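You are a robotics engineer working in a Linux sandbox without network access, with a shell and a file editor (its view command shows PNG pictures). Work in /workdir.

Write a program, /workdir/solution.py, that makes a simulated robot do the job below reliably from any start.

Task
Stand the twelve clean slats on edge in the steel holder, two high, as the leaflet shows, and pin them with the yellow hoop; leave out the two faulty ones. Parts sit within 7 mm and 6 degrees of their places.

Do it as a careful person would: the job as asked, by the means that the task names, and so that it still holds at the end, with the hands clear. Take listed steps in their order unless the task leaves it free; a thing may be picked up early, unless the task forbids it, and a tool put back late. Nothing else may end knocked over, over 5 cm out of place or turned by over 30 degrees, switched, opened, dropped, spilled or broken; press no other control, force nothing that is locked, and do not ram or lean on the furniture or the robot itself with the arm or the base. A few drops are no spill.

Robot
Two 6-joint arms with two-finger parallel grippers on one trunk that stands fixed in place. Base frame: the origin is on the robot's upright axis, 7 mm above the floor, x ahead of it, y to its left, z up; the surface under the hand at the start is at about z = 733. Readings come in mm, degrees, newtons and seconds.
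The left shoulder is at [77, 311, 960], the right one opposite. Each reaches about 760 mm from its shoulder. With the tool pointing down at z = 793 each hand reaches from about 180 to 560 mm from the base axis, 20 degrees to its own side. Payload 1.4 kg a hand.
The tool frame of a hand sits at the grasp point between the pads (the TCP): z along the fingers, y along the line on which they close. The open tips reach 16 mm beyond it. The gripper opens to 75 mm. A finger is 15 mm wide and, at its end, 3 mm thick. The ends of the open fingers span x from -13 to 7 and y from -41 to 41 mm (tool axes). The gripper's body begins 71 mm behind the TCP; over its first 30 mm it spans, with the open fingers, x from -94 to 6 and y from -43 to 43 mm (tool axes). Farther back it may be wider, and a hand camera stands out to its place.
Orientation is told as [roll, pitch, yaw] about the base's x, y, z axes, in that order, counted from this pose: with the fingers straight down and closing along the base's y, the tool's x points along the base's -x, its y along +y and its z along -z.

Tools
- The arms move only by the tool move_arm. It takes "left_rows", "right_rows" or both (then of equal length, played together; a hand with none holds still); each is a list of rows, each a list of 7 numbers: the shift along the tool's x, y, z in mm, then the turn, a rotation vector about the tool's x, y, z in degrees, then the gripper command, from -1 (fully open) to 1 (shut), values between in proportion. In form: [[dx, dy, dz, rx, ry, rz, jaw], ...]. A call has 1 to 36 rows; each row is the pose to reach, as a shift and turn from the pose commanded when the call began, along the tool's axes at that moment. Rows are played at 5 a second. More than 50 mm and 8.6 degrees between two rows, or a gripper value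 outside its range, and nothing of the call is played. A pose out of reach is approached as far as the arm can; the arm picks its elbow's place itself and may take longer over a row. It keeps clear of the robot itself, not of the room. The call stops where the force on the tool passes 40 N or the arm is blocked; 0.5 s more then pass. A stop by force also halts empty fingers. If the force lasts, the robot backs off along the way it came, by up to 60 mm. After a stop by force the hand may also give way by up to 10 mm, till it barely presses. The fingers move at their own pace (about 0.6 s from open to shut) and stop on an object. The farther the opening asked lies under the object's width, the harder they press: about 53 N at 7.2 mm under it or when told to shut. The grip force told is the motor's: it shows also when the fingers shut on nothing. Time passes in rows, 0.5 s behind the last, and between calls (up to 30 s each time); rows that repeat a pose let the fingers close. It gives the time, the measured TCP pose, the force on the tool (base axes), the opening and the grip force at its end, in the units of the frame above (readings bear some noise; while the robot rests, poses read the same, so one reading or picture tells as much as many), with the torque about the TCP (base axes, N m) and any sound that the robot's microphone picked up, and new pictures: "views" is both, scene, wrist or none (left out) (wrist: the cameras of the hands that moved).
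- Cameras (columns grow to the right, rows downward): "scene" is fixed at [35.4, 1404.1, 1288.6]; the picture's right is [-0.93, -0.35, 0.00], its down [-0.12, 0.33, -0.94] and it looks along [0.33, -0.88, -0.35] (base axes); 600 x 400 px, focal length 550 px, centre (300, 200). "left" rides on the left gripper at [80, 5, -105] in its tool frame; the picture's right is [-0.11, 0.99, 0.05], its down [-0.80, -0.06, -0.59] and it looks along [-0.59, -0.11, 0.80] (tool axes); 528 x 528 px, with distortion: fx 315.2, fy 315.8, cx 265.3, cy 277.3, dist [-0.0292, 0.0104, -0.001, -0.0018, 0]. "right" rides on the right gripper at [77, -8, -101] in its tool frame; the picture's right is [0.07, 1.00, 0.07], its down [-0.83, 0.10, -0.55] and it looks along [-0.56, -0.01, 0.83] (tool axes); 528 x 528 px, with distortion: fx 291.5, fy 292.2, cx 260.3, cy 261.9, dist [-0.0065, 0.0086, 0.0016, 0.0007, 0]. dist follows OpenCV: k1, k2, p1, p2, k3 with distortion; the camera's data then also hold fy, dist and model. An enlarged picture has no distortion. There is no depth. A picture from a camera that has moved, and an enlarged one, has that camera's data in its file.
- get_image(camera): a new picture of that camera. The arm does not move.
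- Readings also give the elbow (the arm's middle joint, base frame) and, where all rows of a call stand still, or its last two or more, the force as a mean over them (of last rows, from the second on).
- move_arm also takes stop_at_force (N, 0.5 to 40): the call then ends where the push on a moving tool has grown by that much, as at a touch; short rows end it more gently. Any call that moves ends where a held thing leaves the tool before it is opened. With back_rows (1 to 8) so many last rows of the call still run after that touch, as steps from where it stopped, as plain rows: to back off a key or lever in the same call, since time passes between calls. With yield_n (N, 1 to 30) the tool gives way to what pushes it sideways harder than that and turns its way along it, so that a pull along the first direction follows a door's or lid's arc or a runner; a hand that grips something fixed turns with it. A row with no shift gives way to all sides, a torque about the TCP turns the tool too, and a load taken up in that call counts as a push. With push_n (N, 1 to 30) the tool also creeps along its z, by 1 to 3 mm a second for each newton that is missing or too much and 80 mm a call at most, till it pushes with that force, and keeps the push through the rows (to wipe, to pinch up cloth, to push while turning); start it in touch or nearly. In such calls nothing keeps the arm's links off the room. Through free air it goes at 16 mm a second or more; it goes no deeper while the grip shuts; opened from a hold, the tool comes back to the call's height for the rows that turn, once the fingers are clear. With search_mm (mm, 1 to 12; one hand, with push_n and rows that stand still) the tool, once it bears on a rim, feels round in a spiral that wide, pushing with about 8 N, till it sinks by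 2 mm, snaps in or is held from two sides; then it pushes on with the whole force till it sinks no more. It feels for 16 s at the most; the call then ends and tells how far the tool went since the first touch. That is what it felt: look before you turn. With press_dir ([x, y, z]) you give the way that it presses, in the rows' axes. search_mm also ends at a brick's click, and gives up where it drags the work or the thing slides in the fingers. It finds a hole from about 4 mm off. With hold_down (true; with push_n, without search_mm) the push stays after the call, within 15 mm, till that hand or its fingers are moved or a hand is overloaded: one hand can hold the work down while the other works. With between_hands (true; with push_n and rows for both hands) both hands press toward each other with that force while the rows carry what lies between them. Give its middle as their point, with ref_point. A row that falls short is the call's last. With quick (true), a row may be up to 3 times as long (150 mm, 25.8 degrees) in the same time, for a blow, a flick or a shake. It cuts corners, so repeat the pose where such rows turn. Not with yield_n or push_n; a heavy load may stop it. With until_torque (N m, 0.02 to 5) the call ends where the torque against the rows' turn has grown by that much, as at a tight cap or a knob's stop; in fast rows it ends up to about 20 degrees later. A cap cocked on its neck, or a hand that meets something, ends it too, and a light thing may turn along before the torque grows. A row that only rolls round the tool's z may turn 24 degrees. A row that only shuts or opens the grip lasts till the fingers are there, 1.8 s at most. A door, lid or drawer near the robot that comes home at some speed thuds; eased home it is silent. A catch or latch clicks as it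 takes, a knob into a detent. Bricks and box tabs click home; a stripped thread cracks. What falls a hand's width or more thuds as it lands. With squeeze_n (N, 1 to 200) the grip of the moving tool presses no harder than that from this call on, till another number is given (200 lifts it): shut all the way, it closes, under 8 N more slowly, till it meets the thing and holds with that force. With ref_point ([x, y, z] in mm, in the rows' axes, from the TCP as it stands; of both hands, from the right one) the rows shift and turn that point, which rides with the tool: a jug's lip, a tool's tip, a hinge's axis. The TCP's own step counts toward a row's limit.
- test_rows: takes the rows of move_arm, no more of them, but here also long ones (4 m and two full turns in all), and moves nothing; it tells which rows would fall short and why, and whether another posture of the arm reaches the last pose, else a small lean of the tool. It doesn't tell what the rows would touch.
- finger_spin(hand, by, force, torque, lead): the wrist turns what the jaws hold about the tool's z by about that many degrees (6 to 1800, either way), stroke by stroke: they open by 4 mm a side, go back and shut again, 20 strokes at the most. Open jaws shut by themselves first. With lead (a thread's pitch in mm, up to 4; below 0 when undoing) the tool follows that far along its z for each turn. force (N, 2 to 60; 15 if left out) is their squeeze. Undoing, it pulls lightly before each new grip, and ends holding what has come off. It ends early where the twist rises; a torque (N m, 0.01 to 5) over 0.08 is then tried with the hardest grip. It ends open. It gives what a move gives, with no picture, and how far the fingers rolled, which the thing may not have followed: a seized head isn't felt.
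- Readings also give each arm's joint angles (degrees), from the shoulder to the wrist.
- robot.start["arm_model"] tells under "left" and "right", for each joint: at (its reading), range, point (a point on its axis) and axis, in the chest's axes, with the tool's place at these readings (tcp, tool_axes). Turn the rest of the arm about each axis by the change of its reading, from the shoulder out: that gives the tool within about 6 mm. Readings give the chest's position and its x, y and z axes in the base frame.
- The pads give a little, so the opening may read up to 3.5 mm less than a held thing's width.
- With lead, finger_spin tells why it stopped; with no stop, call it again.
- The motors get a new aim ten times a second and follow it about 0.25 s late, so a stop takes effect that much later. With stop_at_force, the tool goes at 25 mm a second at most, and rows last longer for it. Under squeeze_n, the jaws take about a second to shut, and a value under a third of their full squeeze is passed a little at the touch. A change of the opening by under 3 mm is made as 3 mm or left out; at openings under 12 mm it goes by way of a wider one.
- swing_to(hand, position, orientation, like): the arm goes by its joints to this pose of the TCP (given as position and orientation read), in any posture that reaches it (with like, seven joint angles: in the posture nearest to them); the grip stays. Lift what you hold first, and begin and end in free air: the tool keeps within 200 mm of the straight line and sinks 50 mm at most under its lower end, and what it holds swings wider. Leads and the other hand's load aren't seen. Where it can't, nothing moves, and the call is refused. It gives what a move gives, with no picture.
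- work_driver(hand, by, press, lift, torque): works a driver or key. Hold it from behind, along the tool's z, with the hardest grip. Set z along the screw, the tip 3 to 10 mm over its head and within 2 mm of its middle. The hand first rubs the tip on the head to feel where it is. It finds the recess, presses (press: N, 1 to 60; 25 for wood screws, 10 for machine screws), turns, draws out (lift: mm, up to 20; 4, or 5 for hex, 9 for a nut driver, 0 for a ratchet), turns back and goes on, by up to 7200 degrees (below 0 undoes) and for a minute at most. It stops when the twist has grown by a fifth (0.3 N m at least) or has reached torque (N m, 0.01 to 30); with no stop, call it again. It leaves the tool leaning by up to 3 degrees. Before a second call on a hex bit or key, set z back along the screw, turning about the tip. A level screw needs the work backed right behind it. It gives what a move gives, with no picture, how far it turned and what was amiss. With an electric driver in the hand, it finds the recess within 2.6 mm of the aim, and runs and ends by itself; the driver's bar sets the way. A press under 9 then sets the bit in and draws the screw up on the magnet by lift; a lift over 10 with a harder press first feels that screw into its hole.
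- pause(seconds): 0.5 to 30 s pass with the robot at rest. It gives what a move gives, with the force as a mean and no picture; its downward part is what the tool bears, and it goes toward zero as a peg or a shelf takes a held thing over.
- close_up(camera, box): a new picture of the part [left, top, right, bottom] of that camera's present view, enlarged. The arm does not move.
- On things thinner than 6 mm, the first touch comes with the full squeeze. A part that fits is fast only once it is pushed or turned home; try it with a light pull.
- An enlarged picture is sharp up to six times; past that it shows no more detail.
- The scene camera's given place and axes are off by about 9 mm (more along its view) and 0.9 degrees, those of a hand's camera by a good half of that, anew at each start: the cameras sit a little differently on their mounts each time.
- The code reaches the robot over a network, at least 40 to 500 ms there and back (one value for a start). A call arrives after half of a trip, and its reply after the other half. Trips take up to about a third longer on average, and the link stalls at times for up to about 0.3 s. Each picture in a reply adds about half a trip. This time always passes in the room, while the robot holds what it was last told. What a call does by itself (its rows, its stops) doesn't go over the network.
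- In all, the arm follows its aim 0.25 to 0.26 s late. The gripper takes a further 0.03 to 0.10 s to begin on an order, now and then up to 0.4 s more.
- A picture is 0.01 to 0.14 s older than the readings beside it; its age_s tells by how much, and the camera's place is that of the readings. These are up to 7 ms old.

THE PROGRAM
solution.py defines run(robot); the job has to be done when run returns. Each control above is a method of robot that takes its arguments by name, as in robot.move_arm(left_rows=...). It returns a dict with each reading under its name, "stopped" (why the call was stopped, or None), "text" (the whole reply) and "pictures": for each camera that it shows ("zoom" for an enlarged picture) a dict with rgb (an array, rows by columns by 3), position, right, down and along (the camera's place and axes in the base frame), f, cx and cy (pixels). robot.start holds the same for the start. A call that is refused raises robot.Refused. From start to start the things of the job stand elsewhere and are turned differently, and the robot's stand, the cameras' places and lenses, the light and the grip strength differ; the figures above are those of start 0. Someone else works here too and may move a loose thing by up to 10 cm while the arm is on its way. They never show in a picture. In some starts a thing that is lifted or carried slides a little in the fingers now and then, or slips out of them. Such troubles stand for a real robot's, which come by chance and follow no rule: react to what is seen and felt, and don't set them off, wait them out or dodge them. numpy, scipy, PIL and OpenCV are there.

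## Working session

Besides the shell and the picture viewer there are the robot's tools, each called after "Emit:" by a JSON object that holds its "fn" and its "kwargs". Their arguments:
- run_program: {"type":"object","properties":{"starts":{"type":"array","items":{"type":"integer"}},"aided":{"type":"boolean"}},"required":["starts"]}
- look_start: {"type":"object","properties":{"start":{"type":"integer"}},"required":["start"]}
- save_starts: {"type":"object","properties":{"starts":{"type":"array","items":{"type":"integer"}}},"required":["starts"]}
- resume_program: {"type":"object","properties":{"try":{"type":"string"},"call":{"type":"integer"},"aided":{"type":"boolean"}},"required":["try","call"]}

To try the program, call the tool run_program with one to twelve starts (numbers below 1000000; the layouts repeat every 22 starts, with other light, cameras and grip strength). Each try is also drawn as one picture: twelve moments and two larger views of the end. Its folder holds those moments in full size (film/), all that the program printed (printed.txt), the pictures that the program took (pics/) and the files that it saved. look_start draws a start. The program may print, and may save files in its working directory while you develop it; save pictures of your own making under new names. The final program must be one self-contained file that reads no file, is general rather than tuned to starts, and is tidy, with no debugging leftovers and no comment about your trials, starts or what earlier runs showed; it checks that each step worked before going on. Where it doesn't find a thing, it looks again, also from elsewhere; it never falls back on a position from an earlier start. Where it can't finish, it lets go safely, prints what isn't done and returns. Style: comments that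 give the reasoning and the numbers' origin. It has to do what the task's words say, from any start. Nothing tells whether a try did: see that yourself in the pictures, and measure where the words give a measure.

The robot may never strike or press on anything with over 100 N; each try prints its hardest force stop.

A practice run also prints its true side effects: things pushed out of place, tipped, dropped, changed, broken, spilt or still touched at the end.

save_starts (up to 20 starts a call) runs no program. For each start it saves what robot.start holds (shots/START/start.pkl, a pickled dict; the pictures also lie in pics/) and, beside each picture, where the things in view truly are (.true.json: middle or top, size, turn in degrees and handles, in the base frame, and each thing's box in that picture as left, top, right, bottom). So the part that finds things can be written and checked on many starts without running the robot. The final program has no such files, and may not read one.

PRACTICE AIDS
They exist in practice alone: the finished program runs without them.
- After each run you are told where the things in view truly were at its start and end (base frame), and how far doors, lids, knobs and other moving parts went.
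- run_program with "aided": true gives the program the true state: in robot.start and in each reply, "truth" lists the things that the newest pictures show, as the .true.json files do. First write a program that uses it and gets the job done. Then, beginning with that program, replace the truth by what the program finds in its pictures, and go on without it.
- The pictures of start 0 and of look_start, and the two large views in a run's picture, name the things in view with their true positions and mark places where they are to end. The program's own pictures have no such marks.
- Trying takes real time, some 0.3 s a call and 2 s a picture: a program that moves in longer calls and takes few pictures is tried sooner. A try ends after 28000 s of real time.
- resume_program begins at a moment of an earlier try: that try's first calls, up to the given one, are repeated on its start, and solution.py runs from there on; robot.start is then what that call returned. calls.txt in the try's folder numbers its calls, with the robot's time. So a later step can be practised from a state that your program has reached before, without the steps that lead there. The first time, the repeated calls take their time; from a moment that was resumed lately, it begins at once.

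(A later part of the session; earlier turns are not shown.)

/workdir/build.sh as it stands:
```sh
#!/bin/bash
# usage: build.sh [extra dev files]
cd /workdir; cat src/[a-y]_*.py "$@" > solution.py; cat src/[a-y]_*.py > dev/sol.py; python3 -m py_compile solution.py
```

```bash
cd /workdir; cat src/i_hoop.py src/j_job.py; ./build.sh dev/hook.py dev/log.py
```

```text
# ---------------------------------------------------------------------------
# The hoop: its legs have 1.5 mm of play in the holes, and their round ends find in from about 3 mm
# ---------------------------------------------------------------------------

HOLE_DEPTH = 24.5
HOOP_POINTS = np.stack(grid((-98, 98), (-12, 12), (-172, -150, -80, 5)), -1)       # to have in view


class Pinner(Raker):

    def hoop_place(self, lift, x=0.0, y=0.0):
        """The upright hoop with its legs' ends `lift` mm over the holes."""
        return self.scene.holder.pose @ shift(x, y, (BEARER_Z + LEG_LENGTH) * self.scene.scale + lift)

    def over_stack(self):
        """Where the legs clear the posts by 35 mm, on their way down the stack's open side."""
        return 105 * self.scene.scale + 35, -38, -25

    def legs_ends(self, pose):
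        """Where the legs of a hoop at `pose` end, counted from the holes' mouths."""
        k = self.scene.scale
        return apply(inv(self.scene.holder.pose) @ pose, (0, 0, -LEG_LENGTH * k)) - [0, 0, BEARER_Z * k]

    def measure_hoop(self, eye):
        """Find the hoop near where it should be, in two enlarged views some 60 degrees apart."""
        scene, hoop, views = self.scene, self.scene.hoop, []
        points = apply(hoop.pose, HOOP_POINTS * hoop.scale)
        directions = [(-1, 0.6 * eye.side, 0.8), (0.1, eye.side, 0.8)]
        for direction in sorted(directions, key=lambda way: (hoop.middle - eye.tool[:3, 3]) @ unit(np.array(way))):
            self.view_from(eye, points, direction, 270, scene.obstacles(hoop), unlike=views)
            views.append(self.look(eye, points))
        hand = hand_boxes(self.other(eye))
        if self.other(eye).held:
            for view in views:
                scene.register(view, scene.obstacles(scene.holder) + hand)
        screens = scene.obstacles(hoop) + hand
        x, y, z, roll, pitch = grid(np.arange(-12, 13, 4), (-4, 0, 4), (-4, 0, 4), *[np.arange(-12, 13, 1.5) * DEG] * 2)
        poses = hoop.pose @ shift(x, y, z) @ turn(Y, pitch) @ turn(X, roll)
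        seen = Hoop(poses[np.argmax(sum(contrast(Edges(view, hoop, screens), poses, 3) for view in views))], hoop.scale)
        if agreement(fit(seen, views, spread(4, 3), (5, 3, 2), screens), 60) < 0.5:
            return False
        hoop.pose = seen.pose
        return True

    def hoop_grips(self, arm):
        """Grips on the sleeve, from any side of it, with which the arm reaches the holes too."""
        scene = self.scene
        flip, along, pitch, roll = grid((0, np.pi), (0, -20), np.arange(0, 61, 5) * DEG, np.arange(-100, 101, 5) * DEG)
        pose = scene.hoop.pose @ turn(Z, flip)
        # Deep between the fingers, since the sleeve creeps outward; if it lies on the bench, as deep as they get.
        grip = turn(X, roll) @ shift(along) @ turn(Y, -pitch) @ DOWN @ shift(z=6)
        lowest = apply(pose @ grip, corners((-6, -15, TIP_Z), (7, 15, TIP_Z)))[..., Z].min(1)
        back = np.maximum(scene.bench_z + 1 - lowest, 0) / np.cos(pitch)
        grip = grip @ shift(z=-back)
        options = Options(pose=pose, tool=pose @ grip, cost=pitch ** 2 + roll ** 2 + abs(along) / 100 + back / 3)
        stations = (pose, shift(z=120) @ pose, self.hoop_place(*self.over_stack()), self.hoop_place(-25, 0, -25))
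        options = options.in_reach(arm, *[station @ grip for station in stations], options.tool @ shift(z=-50))
        balls = lower_balls(arm, options.q, 40)
        return options[(gap(balls, scene.obstacles(scene.hoop) + TRUNK) > 5)
                       & (gap(balls[:, -1:], scene.hoop.boxes() + scene.bench()) > 8)].best()

    def take_hoop(self):
        """The left hand is the first choice: that leaves the holder's open side to the right camera."""
        hoop = self.scene.hoop
        ways = {arm: self.hoop_grips(arm) for arm in self.arms}
        arm = min(self.arms, key=lambda arm: ways[arm].cost.min(initial=np.inf) - 2 * arm.side)
        if not len(ways[arm]):
            raise Trouble("no hand gets at the hoop")
        way = ways[arm][0]
        self.set_jaw(arm, 40)
        self.travel(arm, way.tool @ shift(z=-50))
        self.settle(arm, way.tool, (3, 1.5, 2), way.tool, 4)
        self.shut_on(arm, 2 * SLEEVE_RADIUS)
        arm.held, arm.in_hand = hoop, inv(arm.tool) @ way.pose
        arm.in_hand[Y, 3] = 0
        self.line(arm, shift(z=70) @ way.tool, mm=8, touching=True)
        return arm

    def bring_hoop(self, arm):
        """Over the posts and the stack, then down the stack's open side."""
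        grip = inv(arm.in_hand)
        self.travel(arm, self.hoop_place(*self.over_stack()) @ grip)
        self.line(arm, self.hoop_place(100, 0, -25) @ grip, self.hoop_place(22, 0, -14) @ grip)

    def lower_hoop(self, arm, x, y):
        """Try the legs at one spot with about 3 N; pressed harder on the rim, the hoop would fold over."""
        grip, ends = inv(arm.in_hand), apply(arm.in_hand, (0, 0, -LEG_LENGTH * self.scene.scale))
        for lift in (11, 9, 7, 5, 3.5):     # in small steps, so that no joint has to turn back
            self.line(arm, self.hoop_place(lift, x, y) @ grip)
        self.settle(arm, self.hoop_place(2.5, x, y) @ grip, (1.2, 1.2, 3), self.scene.holder.pose, 4, ends)
        for lift, stir in ((-1, 0), (-5, 0), (-8, 4), (-11, 7)):
            ring = [self.hoop_place(lift, x + stir * np.cos(a), y + stir * np.sin(a)) for a in np.arange(0, 6.3, 0.9)]
            self.line(arm, *np.array(ring + [self.hoop_place(lift, x, y)]) @ grip, mm=3, touching=True)
            if self.legs_ends(arm.tool @ arm.in_hand)[Z] < -5:
                self.line(arm, self.hoop_place(-HOLE_DEPTH - 6) @ grip, mm=4, touching=True)
                return self.legs_ends(arm.tool @ arm.in_hand)[Z] < -14
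        return False

    def insert_hoop(self, arm):
        """Look, try and look again, till the legs are seen to be in. Later tries feel round the holes."""
        hoop = arm.held
        for x, y in ((0, 0), (0, 0), (-2, 0), (0, 2), (2, 0), (0, -2), (-3, 2), (3, 2), (3, -2), (-3, -2)):
            for _ in range(3):
                self.settle(arm, self.hoop_place(14, 0, -3) @ inv(arm.in_hand), 3)
                if self.measure_held_hoop(arm) < 6:
                    break
            if self.lower_hoop(arm, x, y):
                self.measure_held_hoop(arm)
                *aside, lift = self.legs_ends(hoop.pose)
                if norm(aside) < 12 and lift < -12:
                    return
            self.line(arm, shift(z=14 - self.legs_ends(arm.tool @ arm.in_hand)[Z]) @ arm.tool, mm=8, touching=True)
        raise Trouble("the hoop's legs don't go into the holes")

    def measure_held_hoop(self, arm):
        """Find how the hoop hangs in the fingers. Gives how far its legs' ends were off."""
        hoop = arm.held
        hoop.pose = expected = arm.tool @ arm.in_hand
        if not self.measure_hoop(self.other(arm)):
            raise Trouble("the hoop in the hand can't be made out")
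        arm.in_hand = inv(arm.tool) @ hoop.pose
        return norm(self.legs_ends(hoop.pose) - self.legs_ends(expected))

    def release_hoop(self, arm):
        """Leave it leaning on the slats, by 2 degrees; the other way, the holes' play would allow 8."""
        depth = self.legs_ends(arm.held.pose)[Z] - 3
        self.line(arm, self.hoop_place(depth, 0, 5) @ turn(X, -2 * DEG) @ inv(arm.in_hand), mm=3,
                  force=self.scene.holder.pose[:3, Y])
        arm.held.pose = self.hoop_place(-HOLE_DEPTH * self.scene.scale, 0, 4) @ turn(X, -1.5 * DEG)
        self.grip(arm, 40)
        arm.held = None
        self.line(arm, arm.tool @ shift(z=-50), mm=12)

    def pinned(self):
        """Only in the holes can the legs end this low this near to them: the bearers are 28 mm wide."""
        hoop = self.scene.hoop
        if not hoop or any(arm.held is hoop for arm in self.arms):
            return False
        *aside, lift = self.legs_ends(hoop.pose)
        return norm(aside) < 12 and lift < 5 - HOLE_DEPTH * hoop.scale and hoop.pose[Z, Z] > np.cos(4 * DEG)

    def check_hoop(self):
        hoop = self.scene.hoop
        if not (hoop and self.measure_hoop(self.left if self.legs_ends(hoop.pose)[Y] > 100 else self.right)):
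            self.scene.hoop = None
            raise Trouble("the hoop isn't where it was")

    def pin(self):
        self.check_hoop()
        if not self.pinned():
            arm = self.take_hoop()
            self.bring_hoop(arm)
            self.insert_hoop(arm)
            self.release_hoop(arm)
            self.check_hoop()
        if not self.pinned():
            raise Trouble("the hoop doesn't stand upright in its holes")


# ---------------------------------------------------------------------------
# The job
# ---------------------------------------------------------------------------

class Job(Pinner):

    def choose(self):
        """The arm that picks, the slat, and how to pick it up and place it; or None after raking one nearer.

        Each hand fills the three places of a layer that are nearer to it, with slats from the other side.
        """
        scene, index = self.scene, len(self.scene.stack)
        clean = [slat for slat in scene.loose if slat not in scene.faulty()]
        fallen = [slat for slat in clean if not slat.lying]
        givers = self.arms[::-1] if index % 6 < 3 else self.arms
        for giver, slats in ([(giver, fallen) for giver in givers]
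                             + [(giver, [slat for slat in clean if self.aside(slat, giver) > 0]) for giver in givers]
                             + [(giver, [slat for slat in clean if self.aside(slat, giver) < 0]) for giver in givers]):
            taker, ways = self.other(giver), []
            places = self.place_options(taker, index) if slats else []
            for slat in slats if len(places) else []:
                if slat.on_edge:
                    picks = self.edge_options(taker, slat, places)
                    ways += [(taker, slat, picks[0], places[picks.place[0]])] if len(picks) else []
                elif pair := self.pair_up(giver, self.pick_options(giver, slat, slat.pose), places):
                    ways.append((giver, slat, *pair))
            if ways:        # near ones first: that clears the bench under the way of the others
                return min(ways, key=lambda way: way[2].cost + way[3].cost + self.aside(way[1], giver) / 100)
            for slat in sorted(slats, key=lambda slat: norm(slat.middle - giver.base[:3, 3])):
                if slat.lying and len(places) and self.bring_nearer(giver, slat, places):
                    return None
        raise Trouble("no clean slat is within reach")

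    def aside(self, slat, arm):
        """How far a slat lies to that arm's side of the stack."""
        return (apply(inv(self.scene.holder.pose), slat.middle)[Y] - 80) * arm.side

    def add_slat(self):
        for _ in range(15):
            chosen = self.choose()
            if chosen:
                arm, slat, pick, place = chosen
                on_edge = slat.on_edge
                self.pick(arm, slat, pick)
                if not on_edge:
                    self.hand_over(arm, place.grip)
                    arm = self.other(arm)
                self.place(arm, place)
                return self.true_up(len(self.scene.stack) - 1)
        raise Trouble("raking brings no slat within reach")

    def out_of_place(self):
        """The faulty slats that had to make way and aren't back yet."""
        return [slat for slat, home in self.scene.borrowed.items() if slat in self.scene.faulty()
                and (norm(slat.middle - home[:3, 3]) > 25 or abs(slat.pose[:3, X] @ home[:3, X]) < np.cos(15 * DEG))]

    def put_back(self):
        for slat in self.out_of_place()[::-1]:
            home = self.scene.borrowed[slat]
            arm = min(self.arms, key=lambda arm: norm(arm.base[:3, 3] - home[:3, 3]))
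            if slat not in self.scene.loose or not self.shift_slat(arm, slat, [home, home @ turn(Z, np.pi)]):
                raise Trouble("a faulty slat can't be carried back")
        if self.out_of_place():
            raise Trouble("a faulty slat isn't back in its place")

    def put_down(self, arm):
        """Lay what a hand holds on the nearest bare bench, on whichever side of it suits the grip."""
        scene, thing = self.scene, arm.held
        x, y, yaw, roll, lift = grid(np.arange(-120, 121, 40), np.arange(-600, 761, 40), np.arange(0, 360, 20) * DEG,
                                     np.array([90, 270] if thing is scene.hoop else [0, 90, 180, 270]) * DEG, (0, 10, 20))
        height = abs(turn(X, roll)[:, Z, :3]) @ thing.shape[0][1] * scene.scale
        pose = scene.holder.pose @ shift(x, y, height + lift) @ turn(Z, yaw) @ turn(X, roll)
        tool = pose @ inv(arm.in_hand)
        options = Options(pose=pose, tool=tool, cost=norm((tool - arm.tool)[:, :3, 3], axis=1) / 200 + lift / 2)
        options = options.in_reach(arm, tool, shift(z=50) @ tool, tool @ shift(z=-40))
        balls = moved(options.pose, thing.balls * scene.scale)
        room = gap(balls, scene.obstacles(thing) + scene.unsurveyed())
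        options.cost += 5 * lack(room, 60) + abs(options.q - arm.q).max(1) / (90 * DEG)
        on_bench = apply(inv(scene.holder.pose), balls[..., :3])[..., X].min(1) > -215
        options = options[(room > 12) & on_bench].best(600)
        balls = lower_balls(arm, options.q, arm.opening + 14)
        options = options[(gap(balls, scene.obstacles(thing) + TRUNK) > 8) & (gap(balls, scene.bench()) > 0)]
        if not len(options):
            raise Trouble("there is no bare bench within reach")
        self.travel(arm, shift(z=50) @ options.tool[0])
        self.line(arm, shift(z=-3) @ options.tool[0], mm=8, touching=True)

    def let_go(self, arm):
        """Open the fingers if they are shut on something, and draw back from whatever is near."""
        if arm.jaw == 1 and arm.opening > 5:
            self.grip(arm, arm.opening + 10)
        if arm.held and arm.held is not self.other(arm).held:
            self.scene.lose(arm.held)
        arm.held = None
        back, up = grid((45, 20, 0), (45, 20, 0))
        tools = shift(z=up) @ arm.tool @ shift(z=-back)
        options = Options(tool=tools, cost=-back / 100).in_reach(arm, tools)
        if len(options):
            options.cost -= np.minimum(self.clearance(arm, options.q), 2 * MARGIN) / 10
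            self.line(arm, options.best().tool[0], mm=12, touching=True)

    def clear_hands(self):
        """Get both hands empty and out of the way, whatever they were at."""
        for arm in self.arms:
            if not arm.held or arm.opening < 5 or arm.held is self.other(arm).held:
                with suppress(*self.mishaps):
                    self.let_go(arm)
        for arm in sorted(self.arms, key=lambda arm: bool(arm.held)):
            if arm.held:
                self.put_down(arm)
                self.let_go(arm)
            with suppress(*self.mishaps):
                self.park(arm)
        for arm in self.arms:
            self.park(arm)

    def recover(self):
        """After a mishap, see how everything stands now."""
        scene = self.scene
        self.clear_hands()
        if not scene.surveyed:
            return
        if scene.astray and len(scene.stack) < 12:
            # A slat that slipped out over the holder may have landed on edge by its place.
            slat = scene.astray.pop()
            slat.pose, slat.lying = self.slot(len(scene.stack)) @ ON_EDGE, False
            scene.stack.append(slat)
        while scene.stack and self.inspect(len(scene.stack) - 1) is None:
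            scene.lose(scene.stack[-1])
        self.look_again(self.left)
        if scene.stack:
            self.true_up(len(scene.stack) - 1)

    def persist(self, step, done):
        """Repeat a step till `done`. After a mishap, look again and vary the way; give up after five in a row."""
        mishaps = 0
        while mishaps < 5:
            try:
                if mishaps:
                    self.recover()
                if done():
                    return True
                step()
                mishaps = 0
            except self.mishaps as mishap:
                print("Mishap:", mishap)
                mishaps += 1
            for arm in self.arms:
                arm.whim = 0.4 * mishaps
        return False

    def work(self):
        if self.persist(self.survey, lambda: self.scene.surveyed):
            if self.persist(self.add_slat, lambda: len(self.scene.stack) == 12):
                with suppress(*self.mishaps):
                    self.true_up(5)         # work on the upper row may have loosened the lower one
                self.persist(self.pin, self.pinned)
            self.persist(self.put_back, lambda: not self.out_of_place())

    def undone(self):
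        checks = ((len(self.scene.stack) < 12, f"only {len(self.scene.stack)} of the 12 slats stand in the holder"),
                  (not self.pinned(), "the hoop doesn't pin them"),
                  (self.out_of_place(), "a faulty slat isn't back in its place"),
                  (any(arm.held for arm in self.arms), "a hand found nowhere to lay down what it holds"))
        return [text for failed, text in checks if failed]


def run(robot):
    job = Job(robot)
    job.work()
    for _ in range(3):
        with suppress(*job.mishaps):
            job.clear_hands()
            break
    print("Not done: " + "; ".join(job.undone()) if job.undone() else "Done: twelve slats stand in the holder, pinned.")
```

```bash
cd /workdir; cat src/h_rake.py dev/hook.py dev/log.py
```

```text
# ---------------------------------------------------------------------------
# Slats out of a grip's reach: a hand held flat reaches some 150 mm farther, hooks its
# fingertips over the far edge and rakes them in.
# ---------------------------------------------------------------------------

RAKE_STEP, RAKE_STEPS = 14.0, 12
# Pitch, roll, and how far the tips pass the far edge. Beyond 44 degrees of pitch the hand lies on
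# its side, or its camera would touch the bench. Short of the edge the tips drag by friction alone:
# the pads (roll 0) slip by about 15 % of the way, the fingers' backs by 75 %.
RAKE_HANDS = np.array([(35, 0, 9), (38, 0, -15), (44, 0, -22), (44, 0, -35)]
                      + [(pitch, side * 85, hook) for side in (1, -1)
                         for pitch, hook in ((45, 9), (55, 9), (62, 9), (65, 5), (63, -3), (60, -15))])


class Raker(Stacker):

    def strokes(self, arm, pose, boxes):
        """All strokes by which the arm can rake a slat that lies at `pose`, and where each leaves it."""
        k, foot = self.scene.scale, arm.base[:3, 3]
        side = -np.sign(apply(inv(pose), foot)[Y])          # of the far edge
        along, slant = grid(np.array([-125, -90, -50, 50, 90, 125]) * k, np.array([-90, -55, -28, 0, 28, 55, 90]) * DEG)
        # Pulled near one end, a slat follows like a trailer: its other end hardly moves sideways.
        ahead, across = RAKE_STEP * np.sin(slant), -RAKE_STEP * side * np.cos(slant)
        swing = across * (1 - 0.3 * abs(np.sin(slant))) / (along + np.sign(along) * LENGTH / 2 * k)
        step = shift(along + ahead, across) @ turn(Z, swing) @ shift(-along)
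        poses = np.array([pose @ np.linalg.matrix_power(step, n) for n in range(RAKE_STEPS + 1)])
        pitch, roll, hook = RAKE_HANDS.T[..., None, None]
        tips = (poses @ shift(along, side * (WIDTH / 2 * k + hook), THICK / 2 * k - 2))[..., :3, 3]
        outward = unit((tips - foot) * [1, 1, 0])
        tools = (shift(*np.moveaxis(tips, -1, 0)) @ turn(Z, np.arctan2(outward[..., Y], outward[..., X]))
                 @ turn(Y, -pitch * DEG) @ turn(Z, roll * DEG) @ DOWN @ shift(z=2 - TIP_Z))
        room = distance(apply(poses, Slat.edges[0][::2] * k), boxes).min(-1)
        good = (arm.solve(tools)[1] > 1) & (room >= min(8, room[0, 0] - 1.5))
        good &= (outward * poses[..., :3, Y]).sum(-1) * side > 0.45
        slip = np.where(hook > 0, 0, np.where(roll == 0, 0.15, 0.75))
        good &= np.where(hook > 0, abs(slant) < 60 * DEG,
                         slip * abs(across) * np.arange(RAKE_STEPS + 1)[:, None] < WIDTH * k + hook - 4)
        good = np.logical_and.accumulate(good, 1)
        hand = hand_balls(arm, 0)
        good[good] = gap(moved(tools[good], hand[hand[:, Z] < -25]), boxes + self.scene.bench()) > 3
        effort = np.where(np.logical_and.accumulate(good, 1), pitch / 100 + (9 - hook) / 40 + 4 * slip, np.inf)
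        steps, stroke = np.nonzero(np.isfinite(effort.min(0)))
        return Options(poses=np.swapaxes(poses, 0, 1)[stroke], pose=poses[steps, stroke], steps=steps,
                       tools=tools[effort.argmin(0)[steps, stroke], :, stroke],
                       cost=0.6 + steps / 30 + effort.min(0)[steps, stroke] + abs(slant[stroke]) / 2)[steps > 0]

    def plan_raking(self, giver, slat, places, most):
        """A list of at `most` so many (arm, stroke) that get a slat into the giver's reach, or None."""
        along = np.array([-115, -75, -35]) * self.scene.scale
        along = along[(abs(along[:, None] - places.along) > 52).any(1)][:2]
        flip, along, pitch = grid((0, np.pi), along, np.array([20, 35]) * DEG)
        grips = turn(Z, flip) @ grip_pose(along, pitch, 0)
        boxes = [box for box in self.scene.obstacles(slat) if norm(box[0][:3, 3] - slat.middle) < 600]

        def stretch(poses):
            """How long the arm would have to be for the easiest grip. It is 516 mm long."""
            tools = poses[:, None] @ grips
            q = giver.solve(tools)[0]
            short = norm((giver.tool_at(q) - tools)[..., :3, 3], axis=-1)
            beyond = np.maximum(abs(q - giver.errors[0]) - LIMITS[1] + 4 * DEG, 0)[..., 3:].sum(-1) / DEG
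            return (short + 516 * np.cos((q[..., 2] - STRAIGHT) / 2) + 3 * beyond).min(1)

        plans = [(0.0, 0.0, slat.pose, [])]
        for _ in range(most):
            longer = []
            for _, cost, pose, before in plans:
                for arm in self.arms:
                    strokes = self.strokes(arm, pose, boxes)
                    rank = cost + strokes.cost + np.maximum(stretch(strokes.pose) - 460, 0) / 15
                    longer += [(rank[i], cost + strokes.cost[i], strokes.pose[i], before + [(arm, strokes[i])])
                               for i in np.argsort(rank)[:60]]
            plans = []
            for plan in sorted(longer, key=lambda plan: plan[0]):       # keep the best that differ
                if len(plans) < 10 and all(abs(apply(plan[2] - kept[2], SLAT_POINTS)).max() > 25 for kept in plans):
                    plans.append(plan)
            for _, _, pose, plan in plans[:5]:
                if stretch(pose[None]) < 490 and self.pair_up(giver, self.pick_options(giver, slat, pose), places):
                    return plan
        return None

    def bring_nearer(self, giver, slat, places):
        """Do the next step that brings a slat into the giver's reach, if there is one."""
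        scene = self.scene
        plan = self.plan_raking(giver, slat, places, 2)
        if not plan:
            loose, scene.loose = scene.loose, [slat]
            plan = self.plan_raking(giver, slat, places, 5)
            scene.loose = loose
            if not plan:
                return False
            swept = [box for _, stroke in plan for pose in stroke.poses[stroke.steps::-2]
                     for box in Slat(pose, scene.scale).boxes()]
            for other in loose:
                if other is not slat and gap(moved(other.pose, other.balls * scene.scale), swept) < 10:
                    return self.set_aside(giver, other, swept)
        self.rake(plan[0][0], slat, plan[0][1])
        return True

    def set_aside(self, arm, slat, swept):
        """Lay a slat as near by as it can be while well clear of the boxes `swept`."""
        scene = self.scene
        x, y, angle = grid(np.arange(-100, 41, 20), np.arange(-300, 301, 20), np.arange(-30, 31, 15) * DEG)
        poses = shift(x, y) @ slat.pose @ turn(Z, angle)
        balls = moved(poses, slat.balls * scene.scale)
        # No slat starts nearer to the bench's front edge than 200 mm before the holder; it's at 290.
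        good = (gap(balls, scene.obstacles(slat)) > 25) & (apply(inv(scene.holder.pose), balls[..., :3])[..., X].min(1) > -215)
        good &= (gap(balls + [0, 0, 60, 0], TRUNK) > 15) & (gap(balls, swept) > 25)
        cost = np.hypot(x, y) + 150 * abs(angle) + 400 * lack(gap(balls, swept), 70)
        scene.borrowed.setdefault(slat, slat.pose)
        return self.shift_slat(arm, slat, Options(pose=poses, cost=cost)[good].best(150).pose)

    def shift_slat(self, arm, slat, poses):
        """Carry a slat to the first of the poses that the arm can lay it at, if there is one."""
        picks = self.pick_options(arm, slat, slat.pose)
        for pose in poses:
            tools = pose @ inv(slat.pose) @ picks.tool
            ways = picks[:].in_reach(arm, tools, tools @ shift(z=-50))
            ways = ways[gap(lower_balls(arm, ways.q, 60), self.scene.obstacles(slat) + TRUNK) > 3].best()
            if len(ways):
                tool = pose @ inv(slat.pose) @ ways.tool[0]
                self.pick(arm, slat, ways[0])
                self.lay_down(arm, tool, pose)
                return True
        return False

    def lay_down(self, arm, tool, pose):
        slat = arm.held
        self.travel(arm, shift(z=12) @ tool @ shift(z=-25))
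        self.line(arm, tool, mm=10, touching=True)
        self.grip(arm, arm.opening + 12)
        arm.held, slat.pose, slat.lying = None, pose, True
        self.scene.loose.append(slat)
        self.line(arm, tool @ shift(z=-50))
        self.find_again(arm, slat)

    def rake(self, arm, slat, stroke):
        tools = stroke.tools[:stroke.steps + 1]
        press = np.array([0, 0, -3.0])      # about twice the slat's weight keeps the fingers on the edge
        self.set_jaw(arm, 0)
        self.travel(arm, shift(z=22) @ tools[0] @ shift(z=-25))
        self.line(arm, shift(z=12) @ tools[0])
        self.line(arm, tools[0], force=press)
        self.line(arm, *tools[1:], mm=8, force=press + 2 * unit(tools[-1, :3, 3] - tools[0, :3, 3]))
        slat.pose = stroke.pose
        self.line(arm, shift(z=18) @ tools[-1], shift(z=30) @ tools[-1] @ shift(z=-20), touching=True)
        self.find_again(arm, slat)

    def find_again(self, arm, slat):
        """Look for a slat that has been moved to about its pose."""
        scene = self.scene
        self.view_from(arm, apply(slat.pose, SLAT_POINTS * 1.3), (-0.3, 0, 1), 300, scene.obstacles(*scene.loose))
        scene.lose(slat)
        scene.update_slats([self.look(arm)])
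        if scene.astray:
            self.look_again(arm)



# ---- dev hooks ----
import pickle as _pk, time as _time, os as _os, traceback as _tb
np.set_printoptions(precision=1, suppress=True, linewidth=200)
class Logged:
    def __init__(s, robot, keep=False):
        s.robot = robot; s.start = robot.start; s.Refused = robot.Refused; s.log = [('start', {}, robot.start)]; s.keep = keep; s.n = 0; s.truth = None; s.t = 0
    def __getattr__(s, name):
        if name.startswith('__'): raise AttributeError(name)
        def f(**k):
            s.n += 1
            try: r = getattr(s.robot, name)(**k)
            except s.robot.Refused as e:
                print('REFUSED', s.n, name, str(e)[:200]); raise
            if s.keep: s.log.append((name, k, r))
            if r.get('pictures') and r.get('truth') is not None: s.truth = r['truth']
            s.t = r.get('time', s.t)
            if r.get('stopped'): print('STOP', s.n, r['stopped'])
            if name not in ('get_image', 'close_up'):
              for l in r['text'].split('\n'):
                if l.strip() and not l.startswith(('left_', 'right_', 'time', 'chest')) and 'allow a turn' not in l and 'of its own' not in l: print('   >', s.n, l[:200])
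            return r
        return f
    def save(s): _pk.dump(s.log, open('log.pkl', 'wb'))
def save_state(m, extra=None):
    """state for resume_program at call number R.n"""
    R = m.robot; d = {k: v for k, v in vars(m).items() if k not in ('robot', 'mishaps')}
    _dump((d, R.start, R.n, extra), open(f'state_{R.n}.pkl', 'wb')); print(f'[state {R.n} t={R.t}]')
class _P(_pk.Pickler):
    def persistent_id(s, o):
        return o.__name__ if isinstance(o, type) and globals().get(o.__name__) is o and o.__module__ == Arm.__module__ else None
class _U(_pk.Unpickler):
    def persistent_load(s, n): return globals()[n]
def _dump(o, f): _P(f).dump(o); f.close()
def _load(p): return _U(open(p, 'rb')).load()
def load_state(cls, robot, path):
    d, start, n, extra = _load(path)
    R = Logged(robot) if robot else type('R', (), {})()
    R.start = start; R.n = n
    m = cls.__new__(cls); vars(m).update(d); m.robot = R; m.mishaps = (Trouble, robot.Refused) if robot else (Trouble,)
    return m, extra
def overlay(found, name=None):
    ims = {}
    for e in found:
        im = ims.setdefault(id(e.view), np.ascontiguousarray(e.view.rgb[..., ::-1] * (0.75 + .25 * e.view.clear[..., None])).astype(np.uint8))
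        if not len(e.local): continue
        for p, f, a in zip(e.view.project(apply(e.thing.pose, e.local))[0], e.found, e.agree()):
            cv2.circle(im, tuple(int(v) for v in np.clip(p * 16, -1e5, 1e5)), 28, (0, 255, 0) if a else (0, 255, 255) if f else (0, 0, 255), -1, cv2.LINE_AA, 4)
    ims = list(ims.values())
    if name:
        for i, im in enumerate(ims): cv2.imwrite(f'{name}_{i}.jpg', im)
    return ims
# ---- dev logging ----
import builtins as _b
_logf = open('log.txt', 'w', buffering=1)
def print(*a, **k): _b.print(*a, file=_logf, **k)
def _say(*a): print(*a); _b.print(*a)
def _wrap(cls, name, before=None, after=None):
    f = getattr(cls, name)
    def g(self, *a, **k):
        b = before(self, *a, **k) if before else None
        r = f(self, *a, **k)
        if after: after(self, r, b, *a, **k)
        return r
    setattr(cls, name, g)
def _p(m, *a): print(f'{m.robot.n:4d} {m.robot.t:5.0f}', *a)
_fit = fit; _last = []
def fit(*a, **k):
    r = _fit(*a, **k); _last[:] = r; return r
def _ov(m, tag): overlay(_last, f'ov{m.robot.n:04d}{tag}')
def _mh(m, r, b, arm, views, *a, **k):
    f = [Edges(v, arm.held, m.scene.obstacles(arm.held) + hand_boxes(arm)).find(2) for v in views]
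    _p(m, '  held', arm.name, r, to_step(arm.in_hand @ inv(b)) / spread(1, 1), [(int(e.agree().sum()), len(e.found)) for e in f], 'open', arm.opening)
    overlay(f, f'ov{m.robot.n:04d}h')
_wrap(Surveyor, 'measure_held', lambda m, arm, views, *a, **k: arm.in_hand, _mh)
_wrap(Stacker, 'pick', lambda m, arm, slat, way: _p(m, 'pick', arm.name, slat.middle, 'along', way.along.round(), 'spare', way.spare.round(1)))
_wrap(Stacker, 'place', lambda m, arm, way: _p(m, ' place', len(m.scene.stack), arm.name, 'along', way.along.round(), 'out', way.out.round(1), 'spare', way.spare.round(1)))
_wrap(Surveyor, 'sight', None, lambda m, r, b, arm, slat: _p(m, '  sight', slat.pose[:3, :3].T @ r[:3, 3], round(agreement(_last), 2), 'bend', round((arm.q[2] - STRAIGHT) / DEG)))
_wrap(Stacker, 'push', lambda m, *a: _p(m, '  push', *a))
_wrap(Stacker, 'inspect', None, lambda m, r, b, i: (_p(m, '  seen', i, r if r is None else r / spread(1, 1), round(agreement(_last), 2), len(_last[0].found)), _ov(m, 'i')))
_wrap(Raker, 'rake', lambda m, arm, slat, st: _p(m, 'rake', arm.name, slat.middle, '->', st.pose[:3, 3], st.steps))
_wrap(Raker, 'lay_down', lambda m, arm, tool, pose: _p(m, ' lay', pose[:3, 3]))
_wrap(Scene, 'update_slats', lambda s, v: list(s.loose), lambda s, r, b, v: print('           update gone', [x.middle[:2] for x in b if x not in s.loose], 'new', [(x.middle[:2], round(x.flaw, 2)) for x in s.loose if x not in b], 'missing', s.missing()))
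_wrap(Surveyor, 'survey', None, lambda m, r, b: (_p(m, 'survey k', round(m.scene.scale, 3), 'z', round(m.scene.bench_z, 1), 'n', len(m.scene.loose), 'flaws', sorted(round(s.flaw, 2) for s in m.scene.loose)[-3:], 'holder', m.scene.holder and m.scene.holder.middle, 'hoop', m.scene.hoop and m.scene.hoop.middle), save_state(m)))
_wrap(Job, 'add_slat', None, lambda m, r, b: save_state(m))
def _ends(m, arm): return m.legs_ends(arm.tool @ arm.in_hand)
_wrap(Pinner, 'measure_hoop', lambda m, e: m.scene.hoop.pose, lambda m, r, b, e: (_p(m, '  hoop', e.name, r, to_step(inv(b) @ m.scene.hoop.pose) / spread(1, 1), [(int(f.agree().sum()), len(f.found)) for f in _last], 'ends', m.legs_ends(m.scene.hoop.pose), 'tilt', to_step(inv(m.scene.holder.pose) @ m.scene.hoop.pose)[3:] / DEG), _ov(m, 'h')))
_wrap(Pinner, 'lower_hoop', None, lambda m, r, b, arm, x, y: _p(m, '  lower', x, y, r, _ends(m, arm)))
_Tr = Trouble.__init__
def _print(*a, **k):
    _b.print(*a, file=_logf, **k)
    if a and str(a[0]).startswith(('Mishap', 'Done', 'Not done')):
        import sys; e = sys.exc_info()[2]; w = '>'.join(f.name for f in _tb.extract_tb(e)[1:] if f.name != 'g') if e else ''
        _b.print(*a, w); _b.print('  @', w, file=_logf)
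print = _print
_wrap(Job, 'recover', lambda m: _p(m, 'RECOVER'), lambda m, r, b: (_p(m, 'recovered', len(m.scene.stack), 'astray', len(m.scene.astray), 'odd', [to_step(s.pose) / spread(1, 1) for s in m.scene.loose if not s.lying], 'hoop', m.scene.hoop and to_step(m.scene.hoop.pose) / spread(1, 1)), save_state(m)))
_wrap(Job, 'put_down', lambda m, arm: _p(m, 'put down', arm.name))
_ffn = [0]
def _ff(s, kind, views):
    _ffn[0] += 1; vs = [copy(v) for v in views]
    for v in vs: v.rgb = v.rgb.astype(np.uint8)
    _dump((s, kind, vs), open(f'fallen_{_ffn[0]}.pkl', 'wb'))
_wrap(Scene, 'find_fallen', _ff, lambda s, r, b, kind, v: print('           fallen', _ffn[0], kind.__name__, r and to_step(r.pose) / spread(1, 1)))
_run = run
def run(robot):
    t = _time.time()
    try: _run(Logged(robot))
    except Exception as e:
        print(_tb.format_exc()); _say('EXC', repr(e), '>'.join(f.name for f in _tb.extract_tb(e.__traceback__)[2:] if f.name != 'g'))
    _say('real', round(_time.time() - t), 'cpu', round(_time.process_time()))
```

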